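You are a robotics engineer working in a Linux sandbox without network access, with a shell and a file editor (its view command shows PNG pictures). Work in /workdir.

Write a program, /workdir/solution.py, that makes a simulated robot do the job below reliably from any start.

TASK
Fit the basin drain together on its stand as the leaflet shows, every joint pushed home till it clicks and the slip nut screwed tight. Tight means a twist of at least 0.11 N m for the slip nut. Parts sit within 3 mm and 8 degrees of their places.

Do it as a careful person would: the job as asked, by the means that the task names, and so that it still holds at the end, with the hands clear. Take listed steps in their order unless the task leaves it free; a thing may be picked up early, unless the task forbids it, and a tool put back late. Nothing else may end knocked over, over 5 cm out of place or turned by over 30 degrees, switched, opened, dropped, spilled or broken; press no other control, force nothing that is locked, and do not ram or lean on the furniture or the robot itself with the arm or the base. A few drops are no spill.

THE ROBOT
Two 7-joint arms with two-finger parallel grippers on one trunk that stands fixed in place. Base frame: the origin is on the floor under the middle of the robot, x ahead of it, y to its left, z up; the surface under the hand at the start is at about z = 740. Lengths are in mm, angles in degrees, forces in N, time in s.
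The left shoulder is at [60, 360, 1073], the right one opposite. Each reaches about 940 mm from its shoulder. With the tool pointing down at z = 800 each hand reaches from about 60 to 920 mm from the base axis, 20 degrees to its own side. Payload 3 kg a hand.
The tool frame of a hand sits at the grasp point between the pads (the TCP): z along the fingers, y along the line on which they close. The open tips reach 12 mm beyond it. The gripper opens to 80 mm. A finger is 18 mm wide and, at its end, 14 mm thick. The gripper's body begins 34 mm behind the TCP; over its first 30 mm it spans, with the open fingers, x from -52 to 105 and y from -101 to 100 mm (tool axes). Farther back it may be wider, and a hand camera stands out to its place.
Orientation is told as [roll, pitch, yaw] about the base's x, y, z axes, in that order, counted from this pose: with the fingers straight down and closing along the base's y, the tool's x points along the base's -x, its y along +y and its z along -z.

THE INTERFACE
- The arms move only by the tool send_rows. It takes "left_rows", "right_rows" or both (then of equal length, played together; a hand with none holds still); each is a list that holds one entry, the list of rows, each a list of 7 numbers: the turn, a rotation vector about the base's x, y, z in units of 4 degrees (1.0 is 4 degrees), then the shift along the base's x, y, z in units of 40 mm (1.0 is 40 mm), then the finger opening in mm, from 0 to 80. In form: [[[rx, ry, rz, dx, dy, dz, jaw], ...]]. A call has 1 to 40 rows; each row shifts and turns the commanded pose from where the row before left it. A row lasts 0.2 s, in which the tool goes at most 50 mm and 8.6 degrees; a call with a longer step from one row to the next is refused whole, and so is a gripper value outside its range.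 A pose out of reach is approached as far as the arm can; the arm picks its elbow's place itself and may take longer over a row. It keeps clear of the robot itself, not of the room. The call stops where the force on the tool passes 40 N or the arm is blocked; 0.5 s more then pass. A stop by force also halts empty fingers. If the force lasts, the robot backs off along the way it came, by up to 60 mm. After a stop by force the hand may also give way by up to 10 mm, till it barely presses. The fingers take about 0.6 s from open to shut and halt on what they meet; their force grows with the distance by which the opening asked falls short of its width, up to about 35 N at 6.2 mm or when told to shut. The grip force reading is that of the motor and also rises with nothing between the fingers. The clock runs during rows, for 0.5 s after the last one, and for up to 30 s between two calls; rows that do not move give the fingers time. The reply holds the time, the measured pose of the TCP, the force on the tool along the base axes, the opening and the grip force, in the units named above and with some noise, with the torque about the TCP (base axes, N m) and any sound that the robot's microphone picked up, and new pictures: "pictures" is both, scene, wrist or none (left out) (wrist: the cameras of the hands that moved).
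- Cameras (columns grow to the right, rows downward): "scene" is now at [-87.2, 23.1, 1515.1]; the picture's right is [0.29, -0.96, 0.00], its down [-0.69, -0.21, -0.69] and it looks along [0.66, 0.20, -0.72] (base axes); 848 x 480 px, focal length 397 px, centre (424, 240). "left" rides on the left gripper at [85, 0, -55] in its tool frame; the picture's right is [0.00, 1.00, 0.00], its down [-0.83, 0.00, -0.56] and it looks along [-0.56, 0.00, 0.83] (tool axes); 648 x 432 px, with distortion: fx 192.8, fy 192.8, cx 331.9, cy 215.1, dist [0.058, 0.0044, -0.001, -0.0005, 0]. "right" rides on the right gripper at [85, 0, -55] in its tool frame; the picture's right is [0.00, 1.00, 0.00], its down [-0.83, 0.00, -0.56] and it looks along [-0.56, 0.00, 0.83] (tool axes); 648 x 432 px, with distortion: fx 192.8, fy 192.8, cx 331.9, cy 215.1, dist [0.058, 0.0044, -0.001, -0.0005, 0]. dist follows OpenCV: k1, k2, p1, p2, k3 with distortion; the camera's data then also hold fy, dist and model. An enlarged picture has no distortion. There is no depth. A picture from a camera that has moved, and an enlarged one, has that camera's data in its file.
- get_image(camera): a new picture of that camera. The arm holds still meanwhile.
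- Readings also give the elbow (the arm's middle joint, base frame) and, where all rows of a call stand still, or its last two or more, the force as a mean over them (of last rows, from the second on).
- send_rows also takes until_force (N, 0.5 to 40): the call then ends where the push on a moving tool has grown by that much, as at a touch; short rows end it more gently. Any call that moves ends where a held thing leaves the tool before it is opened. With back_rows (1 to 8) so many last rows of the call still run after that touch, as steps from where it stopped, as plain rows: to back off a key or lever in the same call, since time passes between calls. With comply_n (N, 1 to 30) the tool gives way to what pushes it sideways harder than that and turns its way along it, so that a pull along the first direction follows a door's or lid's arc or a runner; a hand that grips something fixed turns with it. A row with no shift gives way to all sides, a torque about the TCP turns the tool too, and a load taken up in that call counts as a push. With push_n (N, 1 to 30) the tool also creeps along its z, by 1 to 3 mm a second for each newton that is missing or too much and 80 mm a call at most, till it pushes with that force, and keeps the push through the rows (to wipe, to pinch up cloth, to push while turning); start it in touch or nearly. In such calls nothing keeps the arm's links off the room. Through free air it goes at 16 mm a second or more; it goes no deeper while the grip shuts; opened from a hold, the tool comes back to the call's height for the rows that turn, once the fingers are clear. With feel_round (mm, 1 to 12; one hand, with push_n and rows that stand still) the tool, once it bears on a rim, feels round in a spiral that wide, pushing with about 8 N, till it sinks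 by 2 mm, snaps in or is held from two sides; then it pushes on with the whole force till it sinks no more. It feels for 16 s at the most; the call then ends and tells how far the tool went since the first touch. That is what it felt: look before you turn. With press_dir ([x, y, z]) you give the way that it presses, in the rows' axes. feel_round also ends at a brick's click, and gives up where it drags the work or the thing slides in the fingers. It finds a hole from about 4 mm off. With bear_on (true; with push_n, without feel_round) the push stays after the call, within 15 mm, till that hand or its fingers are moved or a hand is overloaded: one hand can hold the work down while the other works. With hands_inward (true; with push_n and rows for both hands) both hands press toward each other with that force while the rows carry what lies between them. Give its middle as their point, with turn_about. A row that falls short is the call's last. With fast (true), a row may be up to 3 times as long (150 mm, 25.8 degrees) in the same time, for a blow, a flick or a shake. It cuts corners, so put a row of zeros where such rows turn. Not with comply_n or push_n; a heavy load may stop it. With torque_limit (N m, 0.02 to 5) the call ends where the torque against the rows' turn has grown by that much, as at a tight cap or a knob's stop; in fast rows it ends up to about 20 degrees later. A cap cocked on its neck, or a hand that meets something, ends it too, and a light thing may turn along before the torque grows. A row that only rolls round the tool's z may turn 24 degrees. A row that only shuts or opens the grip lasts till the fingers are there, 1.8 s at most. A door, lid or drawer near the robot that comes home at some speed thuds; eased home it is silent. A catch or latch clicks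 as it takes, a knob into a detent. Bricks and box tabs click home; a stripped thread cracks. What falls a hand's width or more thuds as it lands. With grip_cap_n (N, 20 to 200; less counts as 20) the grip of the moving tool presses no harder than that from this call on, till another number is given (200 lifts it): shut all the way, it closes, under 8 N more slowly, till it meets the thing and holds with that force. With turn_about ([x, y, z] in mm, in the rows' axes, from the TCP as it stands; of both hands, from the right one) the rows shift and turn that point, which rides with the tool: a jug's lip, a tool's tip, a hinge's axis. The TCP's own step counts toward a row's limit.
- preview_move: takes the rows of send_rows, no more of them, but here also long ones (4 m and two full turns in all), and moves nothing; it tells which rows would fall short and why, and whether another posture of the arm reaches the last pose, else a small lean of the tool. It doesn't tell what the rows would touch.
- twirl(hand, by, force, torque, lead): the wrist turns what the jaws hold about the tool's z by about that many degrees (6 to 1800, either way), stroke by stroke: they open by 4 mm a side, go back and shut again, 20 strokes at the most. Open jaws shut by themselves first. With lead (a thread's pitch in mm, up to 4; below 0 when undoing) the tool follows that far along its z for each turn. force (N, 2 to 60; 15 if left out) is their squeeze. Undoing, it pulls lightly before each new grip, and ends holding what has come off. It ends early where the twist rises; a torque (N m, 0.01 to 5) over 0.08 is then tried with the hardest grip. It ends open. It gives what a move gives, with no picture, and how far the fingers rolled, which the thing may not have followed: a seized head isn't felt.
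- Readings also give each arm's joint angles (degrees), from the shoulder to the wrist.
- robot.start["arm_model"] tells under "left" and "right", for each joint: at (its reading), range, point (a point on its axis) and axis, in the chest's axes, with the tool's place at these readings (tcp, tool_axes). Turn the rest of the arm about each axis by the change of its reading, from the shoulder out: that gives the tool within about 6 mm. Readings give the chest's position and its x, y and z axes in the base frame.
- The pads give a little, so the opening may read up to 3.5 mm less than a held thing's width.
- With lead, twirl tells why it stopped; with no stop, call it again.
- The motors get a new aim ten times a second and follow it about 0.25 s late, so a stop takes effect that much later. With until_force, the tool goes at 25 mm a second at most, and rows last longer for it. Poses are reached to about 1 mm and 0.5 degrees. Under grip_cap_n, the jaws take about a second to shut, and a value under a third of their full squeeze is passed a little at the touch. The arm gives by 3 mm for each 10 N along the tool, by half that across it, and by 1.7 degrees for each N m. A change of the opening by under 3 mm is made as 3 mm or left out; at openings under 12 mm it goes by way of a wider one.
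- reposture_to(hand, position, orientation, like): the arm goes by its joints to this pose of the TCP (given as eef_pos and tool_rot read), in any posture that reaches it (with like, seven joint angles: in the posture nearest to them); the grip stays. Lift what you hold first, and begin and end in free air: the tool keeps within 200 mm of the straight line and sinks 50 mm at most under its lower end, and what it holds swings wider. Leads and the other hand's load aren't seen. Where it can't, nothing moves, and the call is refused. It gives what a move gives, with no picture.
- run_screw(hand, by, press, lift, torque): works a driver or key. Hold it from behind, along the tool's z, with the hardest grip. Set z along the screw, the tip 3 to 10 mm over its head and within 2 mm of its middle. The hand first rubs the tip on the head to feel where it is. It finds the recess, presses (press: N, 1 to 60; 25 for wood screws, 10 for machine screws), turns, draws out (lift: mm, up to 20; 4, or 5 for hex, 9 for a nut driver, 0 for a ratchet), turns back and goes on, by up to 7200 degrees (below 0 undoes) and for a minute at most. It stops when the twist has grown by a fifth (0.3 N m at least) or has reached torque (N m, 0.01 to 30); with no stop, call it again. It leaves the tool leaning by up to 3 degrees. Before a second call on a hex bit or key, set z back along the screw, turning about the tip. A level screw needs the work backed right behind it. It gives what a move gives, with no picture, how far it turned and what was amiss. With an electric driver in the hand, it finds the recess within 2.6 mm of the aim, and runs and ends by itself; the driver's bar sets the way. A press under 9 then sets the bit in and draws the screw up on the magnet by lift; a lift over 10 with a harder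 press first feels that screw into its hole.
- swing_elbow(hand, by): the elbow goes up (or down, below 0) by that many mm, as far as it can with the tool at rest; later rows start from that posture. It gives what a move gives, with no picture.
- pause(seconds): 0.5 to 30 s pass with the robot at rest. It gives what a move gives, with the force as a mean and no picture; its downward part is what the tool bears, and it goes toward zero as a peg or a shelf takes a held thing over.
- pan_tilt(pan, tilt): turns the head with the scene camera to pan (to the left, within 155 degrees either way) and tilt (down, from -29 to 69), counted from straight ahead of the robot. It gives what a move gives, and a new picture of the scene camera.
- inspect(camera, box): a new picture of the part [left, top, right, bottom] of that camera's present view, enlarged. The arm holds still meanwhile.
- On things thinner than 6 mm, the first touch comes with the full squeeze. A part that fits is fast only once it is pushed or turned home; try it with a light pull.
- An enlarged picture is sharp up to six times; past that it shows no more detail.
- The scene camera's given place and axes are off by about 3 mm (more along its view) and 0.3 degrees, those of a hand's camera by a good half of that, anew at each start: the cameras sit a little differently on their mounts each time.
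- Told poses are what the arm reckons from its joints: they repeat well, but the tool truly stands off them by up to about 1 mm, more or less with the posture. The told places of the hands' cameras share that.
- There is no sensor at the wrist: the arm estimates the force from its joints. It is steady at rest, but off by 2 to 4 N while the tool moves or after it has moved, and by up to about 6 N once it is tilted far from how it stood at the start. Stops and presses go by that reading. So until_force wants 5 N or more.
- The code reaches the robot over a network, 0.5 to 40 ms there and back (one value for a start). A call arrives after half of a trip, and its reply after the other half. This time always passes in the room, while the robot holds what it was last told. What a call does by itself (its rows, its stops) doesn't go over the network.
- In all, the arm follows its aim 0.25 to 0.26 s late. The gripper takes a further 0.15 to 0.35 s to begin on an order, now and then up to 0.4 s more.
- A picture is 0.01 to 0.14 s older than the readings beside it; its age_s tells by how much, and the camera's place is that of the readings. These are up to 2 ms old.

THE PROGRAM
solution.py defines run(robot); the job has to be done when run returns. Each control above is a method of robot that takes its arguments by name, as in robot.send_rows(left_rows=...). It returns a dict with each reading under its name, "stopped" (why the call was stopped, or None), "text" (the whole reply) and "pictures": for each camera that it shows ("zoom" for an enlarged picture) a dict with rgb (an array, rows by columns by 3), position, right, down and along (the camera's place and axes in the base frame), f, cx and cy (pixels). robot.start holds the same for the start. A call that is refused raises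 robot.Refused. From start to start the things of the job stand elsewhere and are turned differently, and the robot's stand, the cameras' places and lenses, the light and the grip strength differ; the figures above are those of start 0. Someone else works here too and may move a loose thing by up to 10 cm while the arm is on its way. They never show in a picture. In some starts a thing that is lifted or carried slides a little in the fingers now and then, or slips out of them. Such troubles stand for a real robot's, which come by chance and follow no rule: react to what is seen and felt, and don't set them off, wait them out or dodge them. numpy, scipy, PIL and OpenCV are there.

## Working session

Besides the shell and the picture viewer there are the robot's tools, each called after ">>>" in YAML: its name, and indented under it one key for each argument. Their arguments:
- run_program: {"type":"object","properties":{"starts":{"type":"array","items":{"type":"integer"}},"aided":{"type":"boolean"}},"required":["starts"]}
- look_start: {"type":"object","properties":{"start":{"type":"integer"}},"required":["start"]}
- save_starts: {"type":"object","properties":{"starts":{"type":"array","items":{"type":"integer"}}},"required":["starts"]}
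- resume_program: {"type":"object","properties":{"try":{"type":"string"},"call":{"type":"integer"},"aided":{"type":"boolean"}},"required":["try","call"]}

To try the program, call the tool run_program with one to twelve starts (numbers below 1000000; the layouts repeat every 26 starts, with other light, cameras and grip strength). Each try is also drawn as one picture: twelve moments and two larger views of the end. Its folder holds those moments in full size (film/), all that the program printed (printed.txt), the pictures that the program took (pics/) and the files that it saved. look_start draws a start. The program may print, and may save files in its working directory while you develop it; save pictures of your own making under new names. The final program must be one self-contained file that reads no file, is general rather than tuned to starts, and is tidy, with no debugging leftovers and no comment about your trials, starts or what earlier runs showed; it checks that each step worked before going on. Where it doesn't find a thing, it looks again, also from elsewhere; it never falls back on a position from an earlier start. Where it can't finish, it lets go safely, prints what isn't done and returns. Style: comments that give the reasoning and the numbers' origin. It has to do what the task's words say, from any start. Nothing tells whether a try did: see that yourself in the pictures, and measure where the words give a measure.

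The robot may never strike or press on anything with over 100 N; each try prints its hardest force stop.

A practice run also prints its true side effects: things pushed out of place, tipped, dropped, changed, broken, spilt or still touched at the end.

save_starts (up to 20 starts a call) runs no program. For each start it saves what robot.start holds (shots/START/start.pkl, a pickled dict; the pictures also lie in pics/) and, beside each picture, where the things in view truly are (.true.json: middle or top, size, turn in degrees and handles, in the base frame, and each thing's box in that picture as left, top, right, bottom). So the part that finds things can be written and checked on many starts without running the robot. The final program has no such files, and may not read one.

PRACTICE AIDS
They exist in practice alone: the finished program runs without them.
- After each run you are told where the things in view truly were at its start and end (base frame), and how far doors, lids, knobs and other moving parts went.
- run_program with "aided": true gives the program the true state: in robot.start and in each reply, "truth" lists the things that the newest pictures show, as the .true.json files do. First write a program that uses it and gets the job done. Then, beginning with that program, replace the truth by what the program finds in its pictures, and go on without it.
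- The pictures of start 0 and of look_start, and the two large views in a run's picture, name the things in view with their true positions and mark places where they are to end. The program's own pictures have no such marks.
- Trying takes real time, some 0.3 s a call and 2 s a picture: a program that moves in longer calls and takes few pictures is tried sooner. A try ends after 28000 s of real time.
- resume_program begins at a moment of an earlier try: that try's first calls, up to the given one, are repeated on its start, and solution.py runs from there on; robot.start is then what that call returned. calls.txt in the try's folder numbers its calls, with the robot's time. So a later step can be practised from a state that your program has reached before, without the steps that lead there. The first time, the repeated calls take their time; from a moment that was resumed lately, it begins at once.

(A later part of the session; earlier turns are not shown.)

```bash
cd /workdir/dev; cat a_geom.py b_arm.py
```

```text
"""Fit the basin drain together on its stand, in the order of the leaflet.

Lengths are in mm, angles in degrees, forces in N.  A pose is a 4 x 4 matrix in the base frame.
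"""
import functools

import cv2
import numpy as np
from scipy.spatial.distance import cdist
from scipy.spatial.transform import Rotation

EX, EY, EZ = np.eye(3)
BENCH_Z = 740.0
TOOL_DOWN = np.diag([-1.0, 1.0, -1.0])  # the tool's axes at roll = pitch = yaw = 0


# ------------------------------------------------------------------------------------------ poses

def pose(R=np.eye(3), p=(0.0, 0.0, 0.0)):
    T = np.eye(4)
    T[:3, :3], T[:3, 3] = R, p
    return T


def shift(p):
    return pose(p=p)


def turn(axis, angle, about=np.zeros(3)):
    R = Rotation.from_rotvec(np.asarray(axis) * angle, degrees=True).as_matrix()
    return pose(R, about - R @ about)


def moved(T, d):
    """T (one pose or many) shifted by d in the base frame."""
    T = T.copy()
    T[..., :3, 3] += d
    return T


def place(T, P):
    """The points P, given in the frame T (one pose or many), in the base frame."""
    return P @ np.swapaxes(T[..., :3, :3], -1, -2) + T[..., None, :3, 3]


def unit(v):
    return v / (np.linalg.norm(v, axis=-1, keepdims=True) + 1e-12)


def square_to(a):
    """Two unit vectors square to a and to each other."""
    u = unit(np.cross(a, EX if abs(a[0]) < 0.9 else EY))
    return u, np.cross(a, u)


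def between(a, b):
    return float(np.degrees(np.arctan2(np.linalg.norm(np.cross(a, b)), a @ b)))


def gap(A, B):
    """The shift and the rotation vector that take the pose A to B."""
    return B[:3, 3] - A[:3, 3], Rotation.from_matrix(B[:3, :3] @ A[:3, :3].T).as_rotvec(degrees=True)


def heading(v):
    return float(np.degrees(np.arctan2(v[1], v[0])))


inv = np.linalg.inv
norm = np.linalg.norm


# ----------------------------------------------------------------------------------------- shapes

class Shape:
    """A union of cylinders and boxes, with the edges that a camera can see on it."""

    def __init__(self):
        self.rods = np.zeros((0, 8))   # middle, axis, half length, radius
        self.boxes = []                # pose, half sizes
        self.edges = np.zeros((0, 6))  # a point on a sharp edge, the edge's direction
        self.limbs = np.zeros((0, 7))  # a point on the axis of a round stretch, that axis, radius

    def ring(self, middle, axis, radius):
        t = np.linspace(0, 2 * np.pi, int(max(10, 1.5 * radius)), endpoint=False)
        u, v = square_to(axis)
        out = np.outer(np.cos(t), u) + np.outer(np.sin(t), v)
        self.edges = np.vstack([self.edges, np.hstack([middle + radius * out, np.cross(axis, out)])])
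        return self

    def lines(self, *corners, shut=True):
        corners = np.array(corners, float)
        for a, b in zip(corners, np.roll(corners, -1, 0) if shut else corners[1:]):
            n = int(norm(b - a) / 6)
            points = a + np.outer((np.arange(n) + 0.5) / n, b - a)
            self.edges = np.vstack([self.edges, np.hstack([points, np.tile(unit(b - a), (n, 1))])])
        return self

    def tube(self, axis, start, end, radius, at=(0.0, 0.0, 0.0), rims=True, bore=None):
        """A cylinder along axis through the point at; bore is the radius of its open ends."""
        at = np.array(at, float)
        self.rods = np.vstack([self.rods, [*(at + axis * (start + end) / 2), *axis, (end - start) / 2, radius]])
        n = max(1, int((end - start) / 4))
        for s in start + (end - start) * (np.arange(n) + 0.5) / n:
            self.limbs = np.vstack([self.limbs, [*(at + axis * s), *axis, radius]])
        for s in (start, end):
            for r in (rims and radius, bore):
                if r:
                    self.ring(at + axis * s, axis, r)
        return self

    def bend(self, middle, u, v, sweep, angle, radius):
        """A pipe on an arc of radius sweep that starts at middle + sweep * u and turns toward v."""
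        def station(t):
            return middle + sweep * (np.cos(t) * u + np.sin(t) * v), np.cos(t) * v - np.sin(t) * u

        for t in np.radians(np.arange(7.5, angle, 15.0)):  # thinner, so as not to hide the true outline
            p, a = station(t)
            self.rods = np.vstack([self.rods, [*p, *a, 0.14 * sweep, radius - 0.5]])
        for t in np.radians(np.arange(3.0, angle, 6.0)):
            p, a = station(t)
            self.limbs = np.vstack([self.limbs, [*p, *a, radius]])
        return self

    def box(self, low, high):
        low, high = np.array(low, float), np.array(high, float)
        self.boxes = self.boxes + [(shift((low + high) / 2), (high - low) / 2)]
        return self

    def at(self, T):
        """This shape, put at the pose T."""
        s = Shape()
        for name in ('rods', 'edges', 'limbs'):
            a = getattr(self, name)
            setattr(s, name, np.hstack([place(T, a[:, :3]), a[:, 3:6] @ T[:3, :3].T, a[:, 6:]]))
        s.boxes = [(T @ B, half) for B, half in self.boxes]
        return s

    def __add__(self, other):
        s = Shape()
        for name in ('rods', 'edges', 'limbs'):
            setattr(s, name, np.vstack([getattr(self, name), getattr(other, name)]))
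        s.boxes = self.boxes + other.boxes
        return s

    def hulls(self, n=16):
        """For each cylinder and box, points whose convex hull it is."""
        t = np.linspace(0, 2 * np.pi, n, endpoint=False)
        out = []
        for rod in self.rods:
            u, v = square_to(rod[3:6])
            circle = rod[:3] + rod[7] * (np.outer(np.cos(t), u) + np.outer(np.sin(t), v))
            out.append(np.vstack([circle - rod[3:6] * rod[6], circle + rod[3:6] * rod[6]]))
        signs = np.array([[i, j, k] for i in (-1, 1) for j in (-1, 1) for k in (-1, 1)])
        return out + [place(B, signs * half) for B, half in self.boxes]

    def skin(self):
        """Points spread over the surface: the hulls, and a circle half way along each long cylinder."""
        hulls = self.hulls(10)
        return np.vstack(hulls + [(hull[:10] + hull[10:]) / 2 for hull, rod in zip(hulls, self.rods) if rod[6] > 20])

    def distance(self, P):
        """How far the points P (n x 3) lie outside the shape; below 0 inside."""
        d = np.full(len(P), 1e3)
        if len(self.rods):
            c, a = self.rods[:, :3], self.rods[:, 3:6]
            z = P @ a.T - (c * a).sum(1)
            out = np.sqrt(np.maximum((P * P).sum(1)[:, None] - 2 * P @ c.T + (c * c).sum(1) - z * z, 0)) - self.rods[:, 7]
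            z = np.abs(z) - self.rods[:, 6]
            d = (np.hypot(np.maximum(out, 0), np.maximum(z, 0)) + np.minimum(np.maximum(out, z), 0)).min(1)
        for B, half in self.boxes:
            q = np.abs((P - B[:3, 3]) @ B[:3, :3]) - half
            d = np.minimum(d, norm(np.maximum(q, 0), axis=1) + np.minimum(q.max(1), 0))
        return d

    def hides(self, P, eye):
        """Which of the points P the shape hides from the eye (0.2 mm is pared off, so not its own edges)."""
        ray = eye - P
        hidden = np.zeros(len(P), bool)
        if len(self.rods):
            a, half, r = self.rods[:, 3:6], self.rods[:, 6] - 0.2, self.rods[:, 7] - 0.2
            w = P[:, None] - self.rods[:, :3]
            z, dz = (w * a).sum(2), ray @ a.T + 1e-9
            A = (ray * ray).sum(1)[:, None] - dz * dz + 1e-9
            B = (w * ray[:, None]).sum(2) - z * dz
            disc = B * B - A * ((w * w).sum(2) - z * z - r * r)
            root = np.sqrt(np.maximum(disc, 0))
            t0, t1 = (-half - z) / dz, (half - z) / dz
            enter = np.maximum(np.maximum((-B - root) / A, np.minimum(t0, t1)), 0)
            leave = np.minimum(np.minimum((-B + root) / A, np.maximum(t0, t1)), 1)
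            hidden = ((disc > 0) & (enter < leave)).any(1)
        for B, half in self.boxes:
            q, d = (P - B[:3, 3]) @ B[:3, :3], ray @ B[:3, :3] + 1e-9
            t0, t1 = (0.2 - half - q) / d, (half - 0.2 - q) / d
            hidden |= np.maximum(np.minimum(t0, t1).max(1), 0) < np.minimum(np.maximum(t0, t1).min(1), 1)
        return hidden

    def outline(self, eye):
        """The edge points seen from the eye, and at each the direction across its edge and the line of sight."""
        c, a, r = self.limbs[:, :3], self.limbs[:, 3:6], self.limbs[:, 6:]
        w = eye - c
        w = w - a * (w * a).sum(1, keepdims=True)
        k = np.minimum(r / (norm(w, axis=1, keepdims=True) + 1e-9), 1)
        toward, side = k * unit(w), np.sqrt(1 - k * k) * np.cross(a, unit(w))
        sharp = self.edges[:, :3]
        P = np.vstack([sharp, c + r * (toward + side), c + r * (toward - side)])
        across = np.vstack([unit(np.cross(self.edges[:, 3:], sharp - eye)), toward + side, toward - side])
        seen = ~self.hides(P, eye)
        return P[seen], across[seen]


# ------------------------------------------------------------------------------------------ parts
# All sizes were measured in enlarged pictures of the hands' cameras.

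HUB, SOCKET = 28.3, 18.0  # a fitting's outer radius, and how deep a pipe sits in it


class Part:
    """shape, face (what of it bears its colour) and rests (its ways to lie or stand) are in the part's own frame.

    holds: where the pads can take it, as (point, axis, width).  A round part looks the same when
    spun about its z, a reversible one also when turned end for end.
    """

    def __init__(self, shape, colour, holds, rests, is_round=True, reversible=False, face=None):
        self.shape, self.colour, self.holds, self.face = shape, colour, holds, face or shape
        self.is_round, self.reversible = is_round, reversible
        self.skin = self.face.skin()
        self.middle = (self.skin.min(0) + self.skin.max(0)) / 2
        self.size = float(norm(shape.skin() - self.middle, axis=1).max())
        self.rests = []
        for rest in rests:  # on the bench, with its middle over the origin
            low = min(place(rest, h)[:, 2].min() for h in shape.hulls(48))
            x, y, _ = rest[:3, :3] @ self.middle
            self.rests.append(shift([-x, -y, BENCH_Z - low]) @ rest)

    def nearest(self, T, near):
        """Of the poses in which the part looks as at T, the one that is turned least from near."""
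        if not self.is_round:
            return T
        was, now = near[:3, 2], T[:3, 2] * (-1 if self.reversible and T[:3, 2] @ near[:3, 2] < 0 else 1)
        axis = unit(np.cross(was, now) + 1e-9 * near[:3, 0])
        return pose(turn(axis, between(was, now))[:3, :3] @ near[:3, :3], T[:3, 3])

    def lies(self, step):
        """Its rests, each turned about the vertical in steps of that many degrees as far as that makes a difference."""
        out = []
        for rest in self.rests:
            span = step if self.is_round and abs(rest[2, 2]) > 0.9 else 180 if self.reversible else 360
            out.append(np.array([turn(EZ, a) @ rest for a in np.linspace(0, span, round(span / step), endpoint=False)]))
        return out


UPRIGHT, UPSIDE_DOWN, ON_SIDE, ON_OTHER_SIDE = np.eye(4), turn(EX, 180), turn(EX, 90), turn(EX, -90)
ANY_WAY = [UPRIGHT, UPSIDE_DOWN, ON_SIDE]


def make_pipe(length, colour):
    h = length / 2
    shape = Shape().tube(EZ, -h, h, 24.0, bore=20.0).ring(-8 * EZ, EZ, 24.05).ring(8 * EZ, EZ, 24.05)
    spots = sorted({side * (h - back) for side in (-1, 1) for back in (13, 22, 34) if back < h})
    return Part(shape, colour, [(z * EZ, EZ, 48.0) for z in spots], [UPRIGHT, ON_SIDE], reversible=True)


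def make_tee():
    """z runs up the stack and x along the branch, which sweeps down into it, as the leaflet's arrow does."""
    shape = Shape().tube(EZ, -33, 33, 25.5, rims=False).bend(np.array([40.0, 0, -32]), EZ, -EX, 39.2, 90, 24.1)
    shape.tube(EZ, -55, -33, HUB).tube(EZ, 33, 55, HUB).tube(EX, 40, 62, HUB, at=7.2 * EZ)
    shape.ring(-55 * EZ, EZ, 24.6).ring(55 * EZ, EZ, 24.6).ring(np.array([62, 0, 7.2]), EX, 24.6)
    holds = [(z * EZ, EZ, 2 * HUB) for z in (46, 53, -46)] + [(np.array([52, 0, 7.2]), EX, 2 * HUB), (7 * EZ, EZ, 51.0)]
    return Part(shape, 'black', holds, [UPRIGHT, ON_SIDE, ON_OTHER_SIDE, UPSIDE_DOWN, turn(EY, 90)], is_round=False)


def make_trap():
    """The origin is the middle of the outlet's mouth, x leads into it, z is up when it is fitted."""
    down, up = 49.3 * EX, 117.0 * EX
    shape = Shape().tube(EX, 0, 21.7, HUB).ring(np.zeros(3), EX, 24.6)
    shape.bend(np.array([20.6, 0, -28.7]), EZ, EX, 28.7, 90, 24.2).tube(EZ, -70.2, -28.7, 24.2, at=down, rims=False)
    shape.tube(EZ, -69.5, -55.5, 27.9, at=down).bend(np.array([83.15, 0, -70.2]), -EX, -EZ, 33.85, 180, 24.2)
    shape.tube(EZ, -70.2, -43.8, 24.2, at=up, rims=False).tube(EZ, -43.8, -22.1, HUB, at=up).ring(up - 22.1 * EZ, EZ, 24.6)
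    return Part(shape, 'black', [(9 * EX, EX, 2 * HUB)], [ON_OTHER_SIDE, ON_SIDE], is_round=False)


FLANGE = Shape().tube(EZ, 20.5, 26, 51.8).tube(EZ, 26, 47, 28.5).ring(47 * EZ, EZ, 24.3)


def make_stand(fitted=Shape()):
    """The origin lies on the bench under the flange, x runs along the board."""
    board = Shape().box([-70, -65, 0], [275, 65, 20]).lines([-70, -65, 20], [275, -65, 20], [275, 65, 20], [-70, 65, 20])
    for x, y in ((30, 30), (30, -30), (-30, 30), (-30, -30)):  # the washers
        board.ring(np.array([x, y, 27.0]), EZ, 5.3)
    return Part(FLANGE + board + fitted, 'black', [], [UPRIGHT], face=FLANGE)


def make_leaflet():
    """A 420 x 297 sheet that leans back on an easel; the origin is the middle of its foot.

    It is found by its lower part, as its top is out of the pictures.
    """
    lean = turn(EY, 27)
    sheet = Shape().box([0, -210, 0], [1, 210, 120]).lines([0, -210, 120], [0, -210, 0], [0, 210, 0], [0, 210, 120], shut=False)
    easel = Shape().box([1, -210, 0], [30, 210, 297]).at(lean).box([60, -210, 0], [193, 210, 110])
    return Part(sheet.at(lean) + easel, 'grey', [], [UPRIGHT], is_round=False, face=sheet.at(lean))


def make_adapter():
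    """From the bottom up: the spigot, the collar that the fingers take, and the thread."""
    shape = Shape().tube(EZ, 0, 1.2, 22.5, rims=False).tube(EZ, 1.2, 19.7, 24.1).tube(EZ, 19.7, 32, 27.3)
    shape.tube(EZ, 32, 45, 21.4, rims=False).ring(46 * EZ, EZ, 19.8).ring(46 * EZ, EZ, 17.8).ring(0 * EZ, EZ, 17.8)
    return Part(shape, 'black', [(z * EZ, EZ, 54.6) for z in (29, 34)], ANY_WAY)


def make_cap():
    """It has a seam below its chamfered top."""
    shape = Shape().tube(EZ, 0, 19.5, 27.6).ring(0 * EZ, EZ, 24.3).ring(16.3 * EZ, EZ, 27.6).ring(20.2 * EZ, EZ, 26.8)
    return Part(shape, 'orange', [(z * EZ, EZ, 55.2) for z in (5, 15)], ANY_WAY)


PARTS = {
    'stand': make_stand(),
    'leaflet': make_leaflet(),
    'medium pipe': make_pipe(76, 'yellow'),
    'tee': make_tee(),
    'long pipe': make_pipe(100, 'blue'),
    'trap': make_trap(),
    'adapter': make_adapter(),
    'tailpiece': Part(Shape().tube(EZ, -55, 55, 16.0, bore=13.7), 'chrome',
                      [(z * EZ, EZ, 32.0) for z in (-40, -25, 25, 40)], [UPRIGHT, ON_SIDE], reversible=True),
    'slip nut': Part(Shape().tube(EZ, 0, 15.8, 26.7).ring(15.8 * EZ, EZ, 16.7).ring(0 * EZ, EZ, 21.7), 'white',
                     [(z * EZ, EZ, 54.0) for z in (3, 15)], ANY_WAY),
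    'short pipe': make_pipe(58, 'green'),
    'cap': make_cap(),
}


# ------------------------------------------------------------------------------------------- arms

def hand_balls(opening):
    """The hand as balls (x, y, z, radius) in the tool frame.

    The sizes come from pictures of one hand taken by the other.  The radii include the room wanted:
    about 1.5 mm at the fingers and 4 mm elsewhere.
    """
    w = opening / 2
    pads = [(x, s * (w + y), z, r) for s in (-1, 1)
            for x, y, z, r in [(x, 7.5, z, 8.0) for x in (-3, 3) for z in (0, 7)] + [(-7, 7.5, 11, 3.5), (7, 7.5, 11, 3.5)]]
    links = [(x, s * (w + y), z, 9.0) for s in (-1, 1) for x in (-3, 3) for y, z in ((14, -11), (20, -20), (20, -30))]
    palm = [(x, y, -40, 10.0) for x in (-12, 0, 12) for y in np.linspace(-96, 96, 17)]
    body = [(0, y, z, 25.0) for y in np.linspace(-84, 84, 7) for z in (-62, -92)]
    camera = [(92, 0, -66, 26.0), (68, 0, -78, 13.0), (46, 0, -86, 13.0)]
    back = [(-41, y, z, 15.0) for y in (-5, 5) for z in (-54, -71)]
    wrist = [(0, 0, z, 52.0) for z in range(-140, -280, -32)] + [(0, y, -132, 32.0) for y in (-64, 64)]
    return np.array(pads + links + palm + body + camera + back + wrist, float)


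def hand_shape(opening):
    """What of the hand stands in its camera's way, in the tool frame."""
    w = opening / 2
    shape = Shape().box([-19, -103, -60], [19, 103, -32.5])
    for s in (-1, 1):
        shape.box([-10.5, min(s * w, s * (w + 16.5)), -6.5], [10.5, max(s * w, s * (w + 16.5)), 14.5])
        shape.box([-12, min(s * (w + 7), s * (w + 28)), -34], [12, max(s * (w + 7), s * (w + 28)), -5])
    return shape


class Arm:
    """The kinematics of one arm, from robot.start['arm_model'].  Everything works on many postures at once."""

    def __init__(self, model, chest):
        self.zero = np.radians(model['at'])
        self.limits = np.array(model['range'], float)
        self.limits += [5, -5]
        self.limits[3, 0] = 36  # the elbow is stretched at 27 degrees, and the arm feels little there
        self.axes = unit(np.array(model['axis'], float)) @ chest[:3, :3].T
        self.points = place(chest, np.array(model['point'], float))
        self.tool = chest @ pose(Rotation.from_matrix(np.array(model['tool_axes']).T).as_matrix(), model['tcp'])
        self.skew = np.array([np.cross(a, -np.eye(3)) for a in self.axes])

    def chain(self, Q):
        """The tool's poses, and each joint's axis and a point on it."""
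        n = len(Q)
        R, t = np.tile(np.eye(3), (n, 1, 1)), np.zeros((n, 3))
        axes, points = np.empty((n, 7, 3)), np.empty((n, 7, 3))
        for i, a in enumerate((np.radians(Q) - self.zero).T[:, :, None, None]):
            axes[:, i], points[:, i] = R @ self.axes[i], R @ self.points[i] + t
            R = R @ (np.eye(3) + np.sin(a) * self.skew[i] + (1 - np.cos(a)) * (self.skew[i] @ self.skew[i]))
            t = points[:, i] - R @ self.points[i]
        T = np.tile(np.eye(4), (n, 1, 1))
        T[:, :3, :3], T[:, :3, 3] = R, t
        return T @ self.tool, axes, points

    def strain(self, Q):
        """How awkward postures are (near a joint's end, elbow swung out or stretched), and the slope of that."""
        low = np.maximum(self.limits[:, 0] + 25 - Q, 0) / 25
        high = np.maximum(Q - self.limits[:, 1] + 25, 0) / 25
        weight = np.array([0, 0, 1 / 60, 0, 1 / 200, 0, 0]) ** 2
        return (low ** 2 + high ** 2 + weight * Q ** 2).sum(1), 2 * (high - low) / 25 + 2 * weight * Q

    def solve(self, goals, near=None):
        """Elbow-up postures for the tool poses goals, and which of them truly get there.

        With near, the postures that follow on from those; else the least strained ones.
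        """
        if near is None:
            Q = np.tile([0.0, 20, 0, 110, 0, 60, 0], (len(goals), 1))
            wrist = goals[:, :3, 3] - 200 * goals[:, :3, 2] - self.points[0]
            facing = heading(self.chain(Q[:1])[0][0, :3, 3] - self.points[0])
            Q[:, 0] = (np.degrees(np.arctan2(wrist[:, 1], wrist[:, 0])) - facing) * self.axes[0, 2]
            T, axes, _ = self.chain(Q)
            M = np.swapaxes(T[:, :3, :3], 1, 2) @ goals[:, :3, :3]
            roll = np.degrees(np.arctan2(M[:, 1, 0] - M[:, 0, 1], M[:, 0, 0] + M[:, 1, 1]))
            Q[:, 6] = roll * np.sign((axes[:, 6] * T[:, :3, 2]).sum(1))
        else:
            Q = np.broadcast_to(near, (len(goals), 7)).astype(float)
        rounds = 36 if near is None else 14
        for i in range(rounds + 1):
            T, axes, points = self.chain(Q)
            miss = np.hstack([(goals[:, :3, 3] - T[:, :3, 3]) / 250,
                              Rotation.from_matrix(goals[:, :3, :3] @ np.swapaxes(T[:, :3, :3], 1, 2)).as_rotvec()])
            if i == rounds:
                return Q, (norm(miss[:, :3], axis=1) < 1.0 / 250) & (norm(miss[:, 3:], axis=1) < 0.006)
            J = np.concatenate([np.cross(axes, T[:, None, :3, 3] - points) / 250, axes], 2)
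            ease = np.zeros_like(Q)
            if near is None and 6 < i < rounds - 5:  # the spare freedom goes to easing the strain
                ease = np.radians(np.clip(-250 * self.strain(Q)[1], -8, 8))
            for _ in range(2):  # the second time without the joints that would run into their ends
                rest = miss - (J * ease[:, :, None]).sum(1)
                step = np.degrees(ease + (J @ np.linalg.solve(np.swapaxes(J, 1, 2) @ J + 2e-3 * np.eye(6), rest[..., None]))[..., 0])
                free = ~((Q <= self.limits[:, 0]) & (step < 0) | (Q >= self.limits[:, 1]) & (step > 0))
                if free.all():
                    break
                J, ease = J * free[:, :, None], ease * free
            Q = Q + step / np.maximum(np.abs(step).max(1, keepdims=True) / 25, 1)
            if near is None and i <= 6:  # the last joint may go round either way
                middle = self.limits[6].mean()
                Q[:, 6] = (Q[:, 6] - middle + 180) % 360 - 180 + middle
                Q[:, :6] = np.clip(Q[:, :6], *self.limits[:6].T)
            else:
                Q = np.clip(Q, *self.limits.T)

    def balls(self, Q):
        """The tool's poses, and the upper arm, forearm and wrist as balls (with 10 mm of room)."""
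        T, axes, p = self.chain(Q)
        shoulder, elbow, wrist = p[:, 1], p[:, 3], p[:, 5]
        forearm = wrist + axes[:, 4] * np.sign(((elbow - wrist) * axes[:, 4]).sum(1, keepdims=True)) * 384
        spots = [((shoulder + p[:, 2]) / 2, 80), (p[:, 2], 80), (elbow + 45 * axes[:, 3], 85), (elbow - 45 * axes[:, 3], 85)]
        spots += [(forearm + (wrist - forearm) * s, 72) for s in (0.0, 0.2, 0.4)]
        spots += [(forearm + (wrist - forearm) * s + side * out * axes[:, 5], 62)
                  for s, out in ((0.6, 45), (0.8, 70), (1.0, 75)) for side in (-1, 1)]
        spots += [(wrist, 66)]
        return T, np.stack([np.hstack([c, np.full((len(Q), 1), r)]) for c, r in spots], 1)
```

```bash
cd /workdir/dev; cat c_vision.py
```

```text
# ----------------------------------------------------------------------------------------- seeing

def ramp(x, zero, one):
    return np.clip((x - zero) / (one - zero), 0, 1)


class View:
    """One enlarged picture, or several from one place put side by side.  screen is what of the robot hides things."""

    def __init__(self, pictures, screen=Shape()):
        first = pictures[0]
        self.screen = screen
        self.eye, self.f = np.array(first['position'], float), float(first['f'])
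        self.axes = np.array([first['right'], first['down'], first['along']], float)
        spans = np.array([(np.array([[0, 0], p['rgb'].shape[1::-1]]) - [p['cx'], p['cy']]) * self.f / p['f'] for p in pictures])
        low, high = spans[:, 0].min(0), spans[:, 1].max(0)
        self.centre, self.size = -low - 0.5, np.round(high - low).astype(int)  # cx and cy count from a pixel's corner
        rgb = np.zeros((*self.size[::-1], 3), np.float32)
        for p, (corner, _) in zip(pictures, spans):
            k = self.f / p['f']
            warp = np.hstack([k * np.eye(2), (corner - low + (k - 1) / 2)[:, None]])
            tile = cv2.warpAffine(p['rgb'].astype(np.float32), warp, tuple(self.size), borderMode=cv2.BORDER_REPLICATE)
            left = max(0, int(corner[0] - low[0]))
            rgb[:, left:] = tile[:, left:]
        # Logarithms of brightness, red over green and green over blue: shade changes only the first.
        logs = np.log(cv2.GaussianBlur(rgb, (0, 0), 0.9) + 10)
        self.tones = np.dstack([logs.mean(2), logs[..., 0] - logs[..., 1], logs[..., 1] - logs[..., 2]])
        self.colours = {}

    def colour(self, name):
        """How surely each pixel has that colour.  All is told against the bench's wood, which takes out the cast."""
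        if not self.colours:
            light, red, yellow = cv2.split(cv2.GaussianBlur(self.tones, (0, 0), 1.2))
            wood = (abs(red - 0.25) < 0.18) & (abs(yellow - 0.42) < 0.2)
            wood[0, 0] = True
            red, yellow = red - np.median(red[wood]), yellow - np.median(yellow[wood])
            share = wood.astype(np.float32) + 1e-3
            light = light - cv2.blur(light * share, (301, 301)) / cv2.blur(share, (301, 301))
            grey = ramp(yellow, -0.07, -0.19)
            self.colours = {
                'grey': grey, 'black': grey * ramp(light, 0.3, 0.0), 'white': grey * ramp(light, 0.0, 0.2),
                'chrome': ramp(yellow, -0.03, -0.14) * ramp(light, 0.4, 0.2),
                'orange': ramp(red, 0.25, 0.4) * ramp(yellow, 0.15, 0.35),
                'yellow': ramp(yellow, 0.2, 0.4) * ramp(red, 0.28, 0.15), 'blue': ramp(yellow, -0.5, -0.7),
                'green': ramp(red, -0.3, -0.5) * ramp(yellow, -0.3, -0.15)}
        return self.colours[name]

    def pixels(self, P):
        q = (P - self.eye) @ self.axes.T
        return self.centre + self.f * q[..., :2] / np.maximum(q[..., 2:], 1.0)

    def read(self, image, P):
        """The image at the points P (n x m x 3); zero outside it."""
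        return cv2.remap(image, self.pixels(P).astype(np.float32), None, cv2.INTER_LINEAR)

    def grain(self, p):
        """The mm that one pixel spans at the point p."""
        return norm(p - self.eye) / self.f

    def blank(self, image, shape):
        """A copy of the image with zeros on the robot and on the shape's cylinders (its boxes are only backdrop)."""
        image = image.astype(np.float32)
        for hull in shape.hulls()[:len(shape.rods)] + self.screen.hulls():
            if ((hull - self.eye) @ self.axes[2]).min() > 5:
                cv2.fillConvexPoly(image, cv2.convexHull(np.round(self.pixels(hull)).astype(np.int32)), 0.0)
        return image

    def outline(self, shape, others):
        """What this view shows of the shape's outline."""
        P, across = shape.outline(self.eye)
        uv = self.pixels(P)
        seen = ((uv > 5) & (uv < self.size - 6)).all(1) & ~(others + self.screen).hides(P, self.eye)
        return P[seen], across[seen]

    def edges(self, P, across, blur):
        """For each outline point, how far across it the picture has an edge (within about blur mm), and how surely."""
        step = self.grain(P.mean(0))
        s = step * np.arange(-(n := int(2.5 * blur / step) + 4), n + 1)
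        line = P[:, None] + s[:, None] * across[:, None]
        along = 1.5 * step * np.cross(across, unit(P - self.eye))[:, None]
        tones = sum(self.read(self.tones, line + k * along) for k in (-1, 0, 1)) / 3
        slope = norm((tones[:, 2:] - tones[:, :-2]) * [0.5, 0.6, 0.8], axis=2)
        before, peak, after = slope[:, :-2], slope[:, 1:-1], slope[:, 2:]
        where = s[2:-2] + step * np.clip(0.5 * (after - before) / np.maximum(2 * peak - before - after, 1e-6), -0.5, 0.5)
        # The wood's grain changes the tones by some 0.02 a pixel, the edges of parts by 0.1 and more.
        weight = (peak > before) * (peak >= after) * peak ** 2 / (peak ** 2 + 0.06 ** 2) * np.exp(-0.5 * (where / blur) ** 2)
        return (weight * where).sum(1) / (weight.sum(1) + 1e-9), weight.max(1)


def settle(view, shape, T, play, others, reach, axes=np.eye(3), pivot=None):
    """Moves the shape from the pose T till its outline lies on the picture's edges, which may be reach mm off.

    play: how far it may well be off T, along and about the axes.  Gives the pose and the share of
    the outline that found an edge.
    """
    pivot = T[:3, 3] if pivot is None else pivot
    stiff, x, found = 1 / np.array(play, float) ** 2, np.zeros(6), T
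    fine = max(0.6, 1.1 * view.grain(pivot))
    for blur in [*np.geomspace(max(reach / 2, fine), fine, 9), fine, fine, fine]:
        P, across = view.outline(shape.at(found), others)
        if len(P) < 25:
            return T, 0.0
        off, sure = view.edges(P, across, blur)
        J = np.hstack([across @ axes, np.radians(np.cross(P - pivot - axes @ x[:3], across) @ axes)])
        # Each point counts as if good to 1.5 blurs, as neighbours share their errors.
        weighted = J.T * sure / (1.5 * blur) ** 2
        x += np.linalg.solve(weighted @ J + np.diag(stiff), 1.3 * weighted @ off - stiff * x)
        found = moved(turn(axes @ x[3:], 1, pivot) @ T, axes @ x[:3])
    return found, float(sure.mean())


def probes(view, face, margin):
    """Points that lie margin mm inside (+1) and outside (-1) the face's silhouette, and those signs."""
    P, across = face.outline(view.eye)
    pairs = np.stack([P - margin * across, P + margin * across])
    inside = face.hides(2 * pairs.reshape(-1, 3) - view.eye, view.eye).reshape(2, -1)
    rim = inside[0] != inside[1]
    return pairs[:, rim].reshape(-1, 3), np.where(inside[:, rim].ravel(), 1.0, -1.0)


def tint(view, part):
    """+1 where the picture has the part's colours, -1 where not.  Pipes are black with a coloured band."""
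    colour = view.colour(part.colour)
    if part.colour in ('yellow', 'blue', 'green'):
        colour = np.maximum(colour, view.colour('black'))
    return 2 * colour - 1


def merit(view, part, T, others, edges):
    """How well the part at T explains the picture, up to 1: by its edges and by the colours along its silhouette."""
    P, signs = probes(view, part.face.at(T), 2.5)
    if not len(P):
        return 0.0
    shown = view.read(view.blank(np.ones(view.size[::-1]), others), P[None])[0]
    colours = (signs * shown) @ view.read(tint(view, part), P[None])[0] / max(shown.sum(), 0.6 * len(P))
    return float(edges + colours) / 2


# A thing on the bench keeps its height and stays level, but for the errors of the camera's place.
ON_BENCH = (15, 15, 0.5, 0.2, 0.2, 15)


def confirm(view, part, T, others, reach=6.0):
    """The part's pose on the bench near T, and its merit."""
    T, edges = settle(view, part.shape, T, ON_BENCH, others, reach, pivot=place(T, part.middle[None])[0])
    if others.distance(place(T, part.skin)).min() < -8:  # it can't be inside something else
        return T, 0.0
    return T, merit(view, part, T, others, edges)


def search(view, part, others, area):
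    """Looks for the part lying any way with its middle in the area (x, y, x, y); gives its best pose and merit."""
    colour, agrees = view.blank(view.colour(part.colour), others), view.blank(tint(view, part), others)
    grid = np.mgrid[area[0]:area[2]:5.0, area[1]:area[3]:5.0, 0:1].reshape(3, -1).T
    patch = np.mgrid[-20:21:10.0, -20:21:10.0, 0:1].reshape(3, -1).T
    guesses = []
    for lies in part.lies(float(np.clip(900 / part.size, 4, 15))):  # no point moves by over 16 mm in a step
        if part is PARTS['leaflet']:  # it faces the robot
            lies = lies[lies[:, 0, 0] > 0.6]
        middle = place(lies[0], part.middle[None])[0]
        spots = grid[view.read(colour, (grid + middle)[None] + patch[:, None]).mean(0) > 0.12]
        # The outline changes slowly with the place, so one serves for a tile a quarter of the distance wide.
        tiles = np.floor(spots[:, :2] / (norm(grid.mean(0) + middle - view.eye) / 4)) @ [1, 1000]
        for tile in np.unique(tiles):
            here = spots[tiles == tile]
            for T in lies:
                P, signs = probes(view, part.face.at(moved(T, here.mean(0))), 4.0)
                keep = np.arange(0, len(P), 1 + len(P) // 100)
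                if len(keep):
                    scores = view.read(agrees, P[keep] + (here - here.mean(0))[:, None]) @ signs[keep] / len(keep)
                    guesses.append((scores.max(), moved(T, here[scores.argmax()])))
    guesses.sort(key=lambda guess: -guess[0])
    best = (None, 0.0)
    for score, T in guesses[:10]:
        if score > 0.6 * guesses[0][0] > 0:
            if part.face is FLANGE:
                T = board_heading(view, part, T, others)
            best = max(best, confirm(view, part, T, others), key=lambda result: result[1])
    return best


def board_heading(view, stand, T, others):
    """The stand at T, turned about its flange till the board's edges fit.  The board has the bench's colour."""
    T = settle(view, stand.face, T, ON_BENCH, others, 6.0)[0]

    def support(turned):
        P, across = view.outline(stand.shape.at(turned), others)
        return view.edges(P, across, 2.5)[1].sum() if len(P) else 0.0

    return max((T @ turn(EZ, a) for a in np.arange(0, 360, 1.5)), key=support)


def wall_line(view, others):
    """The y of the studs on the left, which begin 20 mm beyond the bench's edge; no grain runs that way."""
    def support(y):
        P = np.array([[x, y, BENCH_Z] for x in np.arange(600, 1050, 5.0)])
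        return view.edges(P, np.tile(EY, (len(P), 1)), 2.5)[1][~others.hides(P, view.eye)].sum()

    return max(np.arange(560, 950, 2.0), key=support) + 20
```

```bash
cd /workdir/dev; cat d_plan.py
```

```text
# --------------------------------------------------------------------------------------- planning

class Joint:
    """Where a part belongs in the stand's frame, the way it goes there, and how far from first touch to home."""

    def __init__(self, seat, way, depth=SOCKET, clicks=True):
        self.seat, self.way, self.depth, self.clicks, self.level = seat, way, depth, clicks, way[2] == 0


# In the leaflet's order.  Each seat follows from the one before, the parts' lengths and the depth of a socket.
JOINTS = {
    'medium pipe': Joint(shift([0, 0, 67]), -EZ),
    'tee': Joint(shift([0, 0, 142]), -EZ),
    'long pipe': Joint(shift([94, 0, 149.2]) @ turn(EY, 90), -EX),
    'trap': Joint(shift([126, 0, 149.2]), -EX),
    'adapter': Joint(shift([243, 0, 109.1]), -EZ),
    'tailpiece': Joint(shift([243, 0, 170]), -EZ, 40, clicks=False),
    'slip nut': Joint(shift([243, 0, 190]), -EZ, 35, clicks=False),
    'short pipe': Joint(shift([0, 0, 208]), -EZ),
    'cap': Joint(shift([0, 0, 221]), -EZ, 16),
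}
NUT_LOOSE = shift([243, 0, 150])  # where the nut comes to rest on the thread
NUT_PITCH, NUT_TRAVEL = 2.2, 6.5  # it seats after three turns
NUT_AHEAD, NUT_OPEN = 7.0, 64.0   # the nut's axis lies that far beyond the TCP; the opening clears its ribs by 4.5 mm
STAND_OFF = 22.0  # between two parts while the hand looks at their joint
HOVER = 85.0      # the hand looks at a part from this far back: there its camera's axis meets the fingers'
LEAN = 100.0      # how far from straight down the fingers may point
SECOND_GRASP = 2.5  # what putting a part down in between costs; 1 is about a joint at the end of its range
SLACK = 2.5       # what a plan may be off when its part has been measured again
BACK_OFF = 50.0   # then the fingers are clear of what they let go


def backed(T, by):
    return T @ shift(-by * EZ)


def open_for(width):
    return min(80.0, width + 20.0)


def balls_at(T, balls):
    return np.concatenate([place(T, balls[:, :3]), np.broadcast_to(balls[:, 3:], (len(T), len(balls), 1))], 2)


class Balls:
    """An arm in one posture, as a thing in the other's way."""

    def __init__(self, balls):
        self.middles, self.radii = balls[:, :3], balls[:, 3]

    def skin(self):
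        return np.vstack([self.middles - self.radii[:, None], self.middles + self.radii[:, None]])

    def distance(self, P):
        return (cdist(P, self.middles) - self.radii).min(1)


class Room:
    """What an arm must keep clear of: things (Shape or Balls), the wall on the left, and the bench.

    slack: how much of the room wanted may be given up.
    """

    def __init__(self, things, wall=np.inf, slack=0.0, floor=BENCH_Z):
        self.wall, self.slack, self.floor = wall, slack, floor - slack
        self.things = [(thing, skin.min(0), skin.max(0)) for thing in things for skin in [thing.skin()]]

    def clearance(self, balls):
        """For n sets of balls (n x m x 4), the room that each has; what is over 30 mm is not told apart."""
        P, r = balls[..., :3].reshape(-1, 3), balls[..., 3].ravel()
        room = np.minimum(self.wall - P[:, 1] - r, 30)
        lowest, highest = np.ascontiguousarray(P.T - r - 30), np.ascontiguousarray(P.T + r + 30)
        for thing, low, high in self.things:
            near = np.flatnonzero((lowest < high[:, None]).all(0) & (highest > low[:, None]).all(0))
            room[near] = np.minimum(room[near], thing.distance(P[near]) - r[near])
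        room = np.minimum(room + self.slack, 5 * (P[:, 2] - r - self.floor))  # the bench's height is surer than the rest
        return room.reshape(balls.shape[:2]).min(1)

    def around(self, T, balls):
        """The room that the balls have when carried to each of the poses T; in batches, to spare the memory."""
        return np.concatenate([self.clearance(balls_at(some, balls)) for some in np.array_split(T, 1 + len(T) // 100)])


class Grasps:
    """All ways to hold a part, as the tool's poses in its frame, and the widths.

    Grasps of one kind differ only by a spin or a reversal that leaves the part looking the same.
    """

    def __init__(self, part):
        # The pads' middle is 4 mm beyond the TCP.  The trap has only one hold, and lies far out: it needs more choice.
        step, backs = (7.5, (4, 9)) if part is PARTS['trap'] else (15, (3,))
        steps = np.arange(0, 360, step)
        poses, widths, alone = [], [], Room([part.shape], floor=-np.inf)
        for point, axis, width in part.holds:
            y = square_to(axis)[0]
            first = pose(np.column_stack([np.cross(y, axis), y, axis]), point)
            tools = np.array([first @ turn(EZ, a) for a in steps])[:, None] @ np.array([turn(EY, a) for a in steps])
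            tools = np.array([backed(tools, back) for back in backs]).reshape(-1, 4, 4)
            for back, opening in ((0, width + 2), (0, open_for(width)), (20, open_for(width)), (40, open_for(width))):
                tools = tools[alone.around(backed(tools, back), hand_balls(opening)) > 0]
            poses.append(tools)
            widths += [width] * len(tools)
        self.poses, self.widths = np.concatenate(poses), np.array(widths)
        self.kinds = np.arange(len(self.poses))
        self.alike = np.eye(4)[None]
        if part.is_round:
            traits = self.poses[:, 2] * (np.sign(self.poses[:, 2, 3:]) if part.reversible else 1)
            self.kinds = np.unique(np.round(traits, 2) + 0.0, axis=0, return_inverse=True)[1].ravel()
            self.alike = np.array([turn(EZ, a) @ end for a in steps for end in [UPRIGHT, UPSIDE_DOWN][:1 + part.reversible]])

    def by_kind(self, costs):
        """The least cost of each kind, along the last axis."""
        best = np.full((self.kinds.max() + 1, *costs.shape[:-1]), np.inf)
        np.minimum.at(best, self.kinds, costs.T)
        return best.T

    def over_bench(self, T):
        """Which grasps the bench itself allows on the part at T."""
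        tools = T @ self.poses
        return (Room([]).around(tools, hand_balls(open_for(self.widths.min()))) > 0) & (-tools[:, 2, 2] > np.cos(np.radians(LEAN)))


@functools.cache
def grasps_of(name):
    return Grasps(PARTS[name])


@functools.cache
def load_balls(part):
    """Points on the part, some 10 mm apart at the least."""
    skin = part.skin[np.unique(np.round(part.skin / 14), axis=0, return_index=True)[1]]
    return np.hstack([skin, np.zeros((len(skin), 1))])


def rate(arm, room, stations):
    """The cost of n ways of doing a thing (inf: can't be done), and the arm's posture at the first station of each.

    stations: the tool's poses (n x 4 x 4) and its balls, for each place that the hand goes through
    in straight moves.
    """
    down = -stations[0][0][:, 2, 2]
    costs, postures = np.full(len(down), np.inf), np.zeros((len(down), 7))
    live = np.flatnonzero(down > np.cos(np.radians(LEAN)))
    gaps = np.full(len(down), 30.0)
    for tools, balls in stations[::-1]:
        if len(live):
            gaps[live] = np.minimum(gaps[live], room.around(tools[live], balls))
            live = live[gaps[live] > 0]
    strain, Q = np.zeros(len(down)), None
    for tools, _ in stations:
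        if not len(live):
            return costs, postures
        first = Q is None
        Q, reached = arm.solve(tools[live], Q)
        if first:
            postures[live] = Q
        gaps[live] = np.minimum(gaps[live], room.clearance(arm.balls(Q)[1]))
        strain[live] = np.maximum(strain[live], arm.strain(Q)[0])
        good = reached & (gaps[live] > 0)
        live, Q = live[good], Q[good]
    costs[live] = strain[live] + 1.5 * np.exp(-gaps[live] / 5) + 0.6 * (1 - down[live])
    return costs, postures


def pick_stations(tools, width):
    """Looking, coming in, and lifted; putting a part down is the same backwards."""
    wide = hand_balls(open_for(width))
    return [(backed(tools, HOVER), wide), (backed(tools, HOVER / 2), wide), (tools, wide), (moved(tools, 40 * EZ), hand_balls(width))]


def fit_stations(tools, width, way, depth):
    """Looking at the joint, half way, home, let go and backed off."""
    shut, loose = hand_balls(width + 2), hand_balls(width + 14)
    far = -(depth + STAND_OFF) * way
    return [(moved(tools, far), shut), (moved(tools, far / 2), shut), (tools, shut), (tools, loose),
            (backed(tools, BACK_OFF / 2), loose), (backed(tools, BACK_OFF), loose)]


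def rate_grasps(arm, room, grasps, places, stations, tried=True):
    """rate() for the grasps of a part (columns) at each of some places (rows)."""
    costs, postures = np.full((len(places), len(grasps.poses)), np.inf), np.zeros((len(places), len(grasps.poses), 7))
    for width in np.unique(grasps.widths):
        these = (grasps.widths == width) & tried
        tools = places[:, None] @ grasps.poses[these]
        found = rate(arm, room, stations(tools.reshape(-1, 4, 4), width))
        costs[:, these], postures[:, these] = found[0].reshape(tools.shape[:2]), found[1].reshape(*tools.shape[:2], 7)
    return costs, postures


def spare_places(room, part, front):
    """For each of the part's rests, poses to put it down in: at the clearest spot of each strip of the bench."""
    spots = []
    for y in np.arange(-220, room.wall - 200, 150):
        grid = np.mgrid[front + part.size:800:15, y:y + 150:15, 0:1].reshape(3, -1).T
        free = np.min([shape.distance(grid + (BENCH_Z + 20) * EZ) for shape, _, _ in room.things], axis=0)
        spots.append(grid[(np.minimum(free, part.size + 45) - 0.12 * grid[:, 0]).argmax()])  # near is better than far
    for lies in part.lies(30):
        places = np.array([moved(lie, spot) for spot in spots for lie in lies])
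        yield places[room.around(moved(places, 8 * EZ), load_balls(part)) > 15]


def via_bench(arms, rooms, name, front, before, after):
    """Ways to put the part down and take it anew: the places, and for each hand the cost by place and kind of grasp.

    before, after: for each hand and kind of grasp, the cost up to the put-down, and from the new pick on.
    """
    part, grasps = PARTS[name], grasps_of(name)

    def at_places(hand, places, flat, elsewhere):
        """For some 30 of the kinds, spread over the cheaper ones: what they cost at each place, and elsewhere."""
        kinds = np.unique(grasps.kinds[flat & np.isfinite(elsewhere[grasps.kinds])])
        kinds = kinds[np.argsort(elsewhere[kinds])][:90]
        tried = flat & np.isin(grasps.kinds, kinds[::1 + len(kinds) // 35])
        return grasps.by_kind(rate_grasps(arms[hand], rooms[hand], grasps, places, pick_stations, tried)[0]) + elsewhere

    found, costs = [], {hand: [] for hand in arms}
    for rest, places in zip(part.rests, spare_places(rooms['left'], part, front)):
        flat = grasps.over_bench(rest)
        if any(np.isfinite(before[hand][grasps.kinds[flat]]).any() for hand in arms):
            onward = np.min([at_places(hand, places, flat, after[hand]).min(1) for hand in arms], axis=0)
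            onward += SECOND_GRASP + (part.is_round and abs(rest[2, 2]) < 0.9)  # on its side it may roll
            found.append(places[np.isfinite(onward)])
            for hand in arms:
                costs[hand].append(at_places(hand, found[-1], flat, before[hand]) + onward[np.isfinite(onward), None])
    nowhere = np.full((1, grasps.kinds.max() + 1), np.inf)
    return np.concatenate(found + [UPRIGHT[None]]), {hand: np.vstack(costs[hand] + [nowhere]) for hand in arms}


def plan_pick(arms, rooms, name, T, fit_costs, front):
    """Chooses how to take the part that lies at T: (hand, grasp, posture at the hover, poses to put it down in).

    fit_costs tells for each hand what it costs to fit the part in each kind of grasp.  Where no
    grasp serves both for taking and for fitting, the part is put down another way in between.
    """
    grasps = grasps_of(name)
    picks = {hand: rate_grasps(arm, rooms[hand], grasps, T[None], pick_stations) for hand, arm in arms.items()}
    takes = {hand: grasps.by_kind(picks[hand][0][0]) for hand in arms}

    def by_way_of_bench(after):
        places, costs = via_bench(arms, rooms, name, front, takes, after)
        return [(table.min(), hand, kind, places[np.argsort(table[:, kind])[:min(6, np.isfinite(table[:, kind]).sum())]])
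                for hand, table in costs.items() for kind in [table.min(0).argmin()]]

    plans = [(costs.min(), hand, costs.argmin(), None) for hand in arms for costs in [takes[hand] + fit_costs[hand]]]
    if min(plan[0] for plan in plans) > SECOND_GRASP:
        plans += by_way_of_bench(fit_costs)
    if min(plan[0] for plan in plans) == np.inf:  # twice, then: the first time just to bring other grasps within reach
        anyhow = grasps.by_kind(np.where(grasps.over_bench(T), 0, np.inf))
        later = via_bench(arms, rooms, name, front, dict.fromkeys(arms, anyhow), fit_costs)[1]
        plans += by_way_of_bench({hand: later[hand].min(0) for hand in arms})
    cost, hand, kind, places = min(plans, key=lambda plan: plan[0])
    index = np.where(grasps.kinds == kind, picks[hand][0][0], np.inf).argmin()
    return None if np.isinf(cost) else (hand, index, picks[hand][1][0, index], places, cost)


def plan_strokes(arms, rooms, centre):
    """Chooses how to turn the nut about the point centre: (hand, first pose of the tool, arc, posture at the hover).

    The tailpiece stands 65 mm proud of the nut, and the gripper's body begins 34 mm behind the
    pads.  So the hand can't come from above and roll: it comes from the side and swings round.
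    """
    tools = np.array([shift(centre) @ turn(EZ, a) @ pose(TOOL_DOWN) @ turn(EY, lean) @ shift(-NUT_AHEAD * EZ)
                      for lean in (-82, -74, -66, 66, 74, 82) for a in np.arange(0, 360, 7.5)])
    balls, plans = hand_balls(NUT_OPEN), []
    for hand, arm in arms.items():
        for arc in (90, 75, 60, 45, 30):
            swung = [turn(EZ, -a, centre) @ tools for a in range(0, arc + 1, 15)]
            path = [backed(tools, HOVER), backed(tools, HOVER / 2), *swung, *(moved(T, -NUT_TRAVEL * EZ) for T in swung[::-1])]
            costs, postures = rate(arm, rooms[hand], [(T, balls) for T in path])
            plans.append((costs.min() + 120 / arc, hand, tools[costs.argmin()], arc, postures[costs.argmin()]))
    cost, *plan = min(plans, key=lambda plan: plan[0])
    return None if np.isinf(cost) else plan


def plan_drag(arms, rooms, T, front):
    """Chooses how to draw the trap at T nearer: (hand, the tool's pose in the trap's frame, the pull, posture at the hover).

    The shut fingers, 29 mm across, rest between the legs of its U, 17 mm above their axes.
    """
    trap, side = PARTS['trap'], np.sign(T[2, 1])
    holds = np.array([shift([84, 17 * side, -60]) @ pose(np.column_stack([-end * EZ * side, end * EX, -side * EY])) @ turn(EY, lean)
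                      @ shift(-13 * EZ) for end in (-1, 1) for lean in (-30, -15, 0, 15, 30)])
    plans = [(np.inf,)]
    for pull in (turn(EZ, angle)[:3, 0] * -by for angle in (-60, -30, 0, 30, 60) for by in (40, 70)):
        swept = np.array([moved(T, share * pull + 8 * EZ) for share in (0.5, 1.0)])
        for hand, arm in arms.items():
            if rooms[hand].around(swept, load_balls(trap)).min() > 8 and place(swept[1], trap.middle[None])[0, 0] > front + 50:
                path = [backed(T @ holds, HOVER), T @ holds, moved(T @ holds, pull)]
                costs, postures = rate(arm, rooms[hand], [(tools, hand_balls(0)) for tools in path])
                plans.append((costs.min() + pull[0] / 30, hand, holds[costs.argmin()], pull, postures[costs.argmin()]))
    cost, *plan = min(plans, key=lambda plan: plan[0])
    return None if np.isinf(cost) else plan


def find_route(arm, room, start, goal, balls):
    """Postures that lead from start to goal by straight moves of the joints, or None.  balls: the hand and its load."""
    def sweep(Q):
        tools, links = arm.balls(Q)
        return tools[:, :3, 3], np.minimum(room.clearance(links), room.around(tools, balls))

    ends, spare = sweep(np.array([start, goal]))

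    def is_free(a, b):
        spots, gaps = sweep(np.linspace(a, b, 3 + int(np.abs(b - a).max() / 1.5)))
        # 18 mm of room, but near either end only what is there.
        return (gaps >= np.minimum((spare - 2 + 0.15 * cdist(spots, ends)).min(1), 18)).all()

    def raised(q, by):
        T = arm.chain(q[None])[0]
        return arm.solve(moved(T, by * EZ - 0.3 * by * unit((T[0, :3, 3] - arm.points[0]) * [1, 1, 0])), q)[0][0]

    heights = (0, 50, 110, 200)
    firsts, lasts = ([raised(q, h) if h else q for h in heights] for q in (start, goal))
    firsts = [(h, q) for h, q in zip(heights, firsts) if is_free(start, q)]
    lasts = [(h, q) for h, q in zip(heights, lasts) if is_free(q, goal)]
    pairs = sorted(((h + k, a, b) for h, a in firsts for k, b in lasts), key=lambda pair: pair[0])
    for _, a, b in pairs:
        if is_free(a, b):
            return [a, b, goal]
    scatter = np.random.default_rng(0)
    for _, a, b in pairs[::-1] * 8:
        between_them = np.clip(raised((a + b) / 2, 120) + scatter.normal(0, 20, 7), *arm.limits.T)
        if is_free(a, between_them) and is_free(between_them, b):
            return [a, between_them, b, goal]
    return None
```

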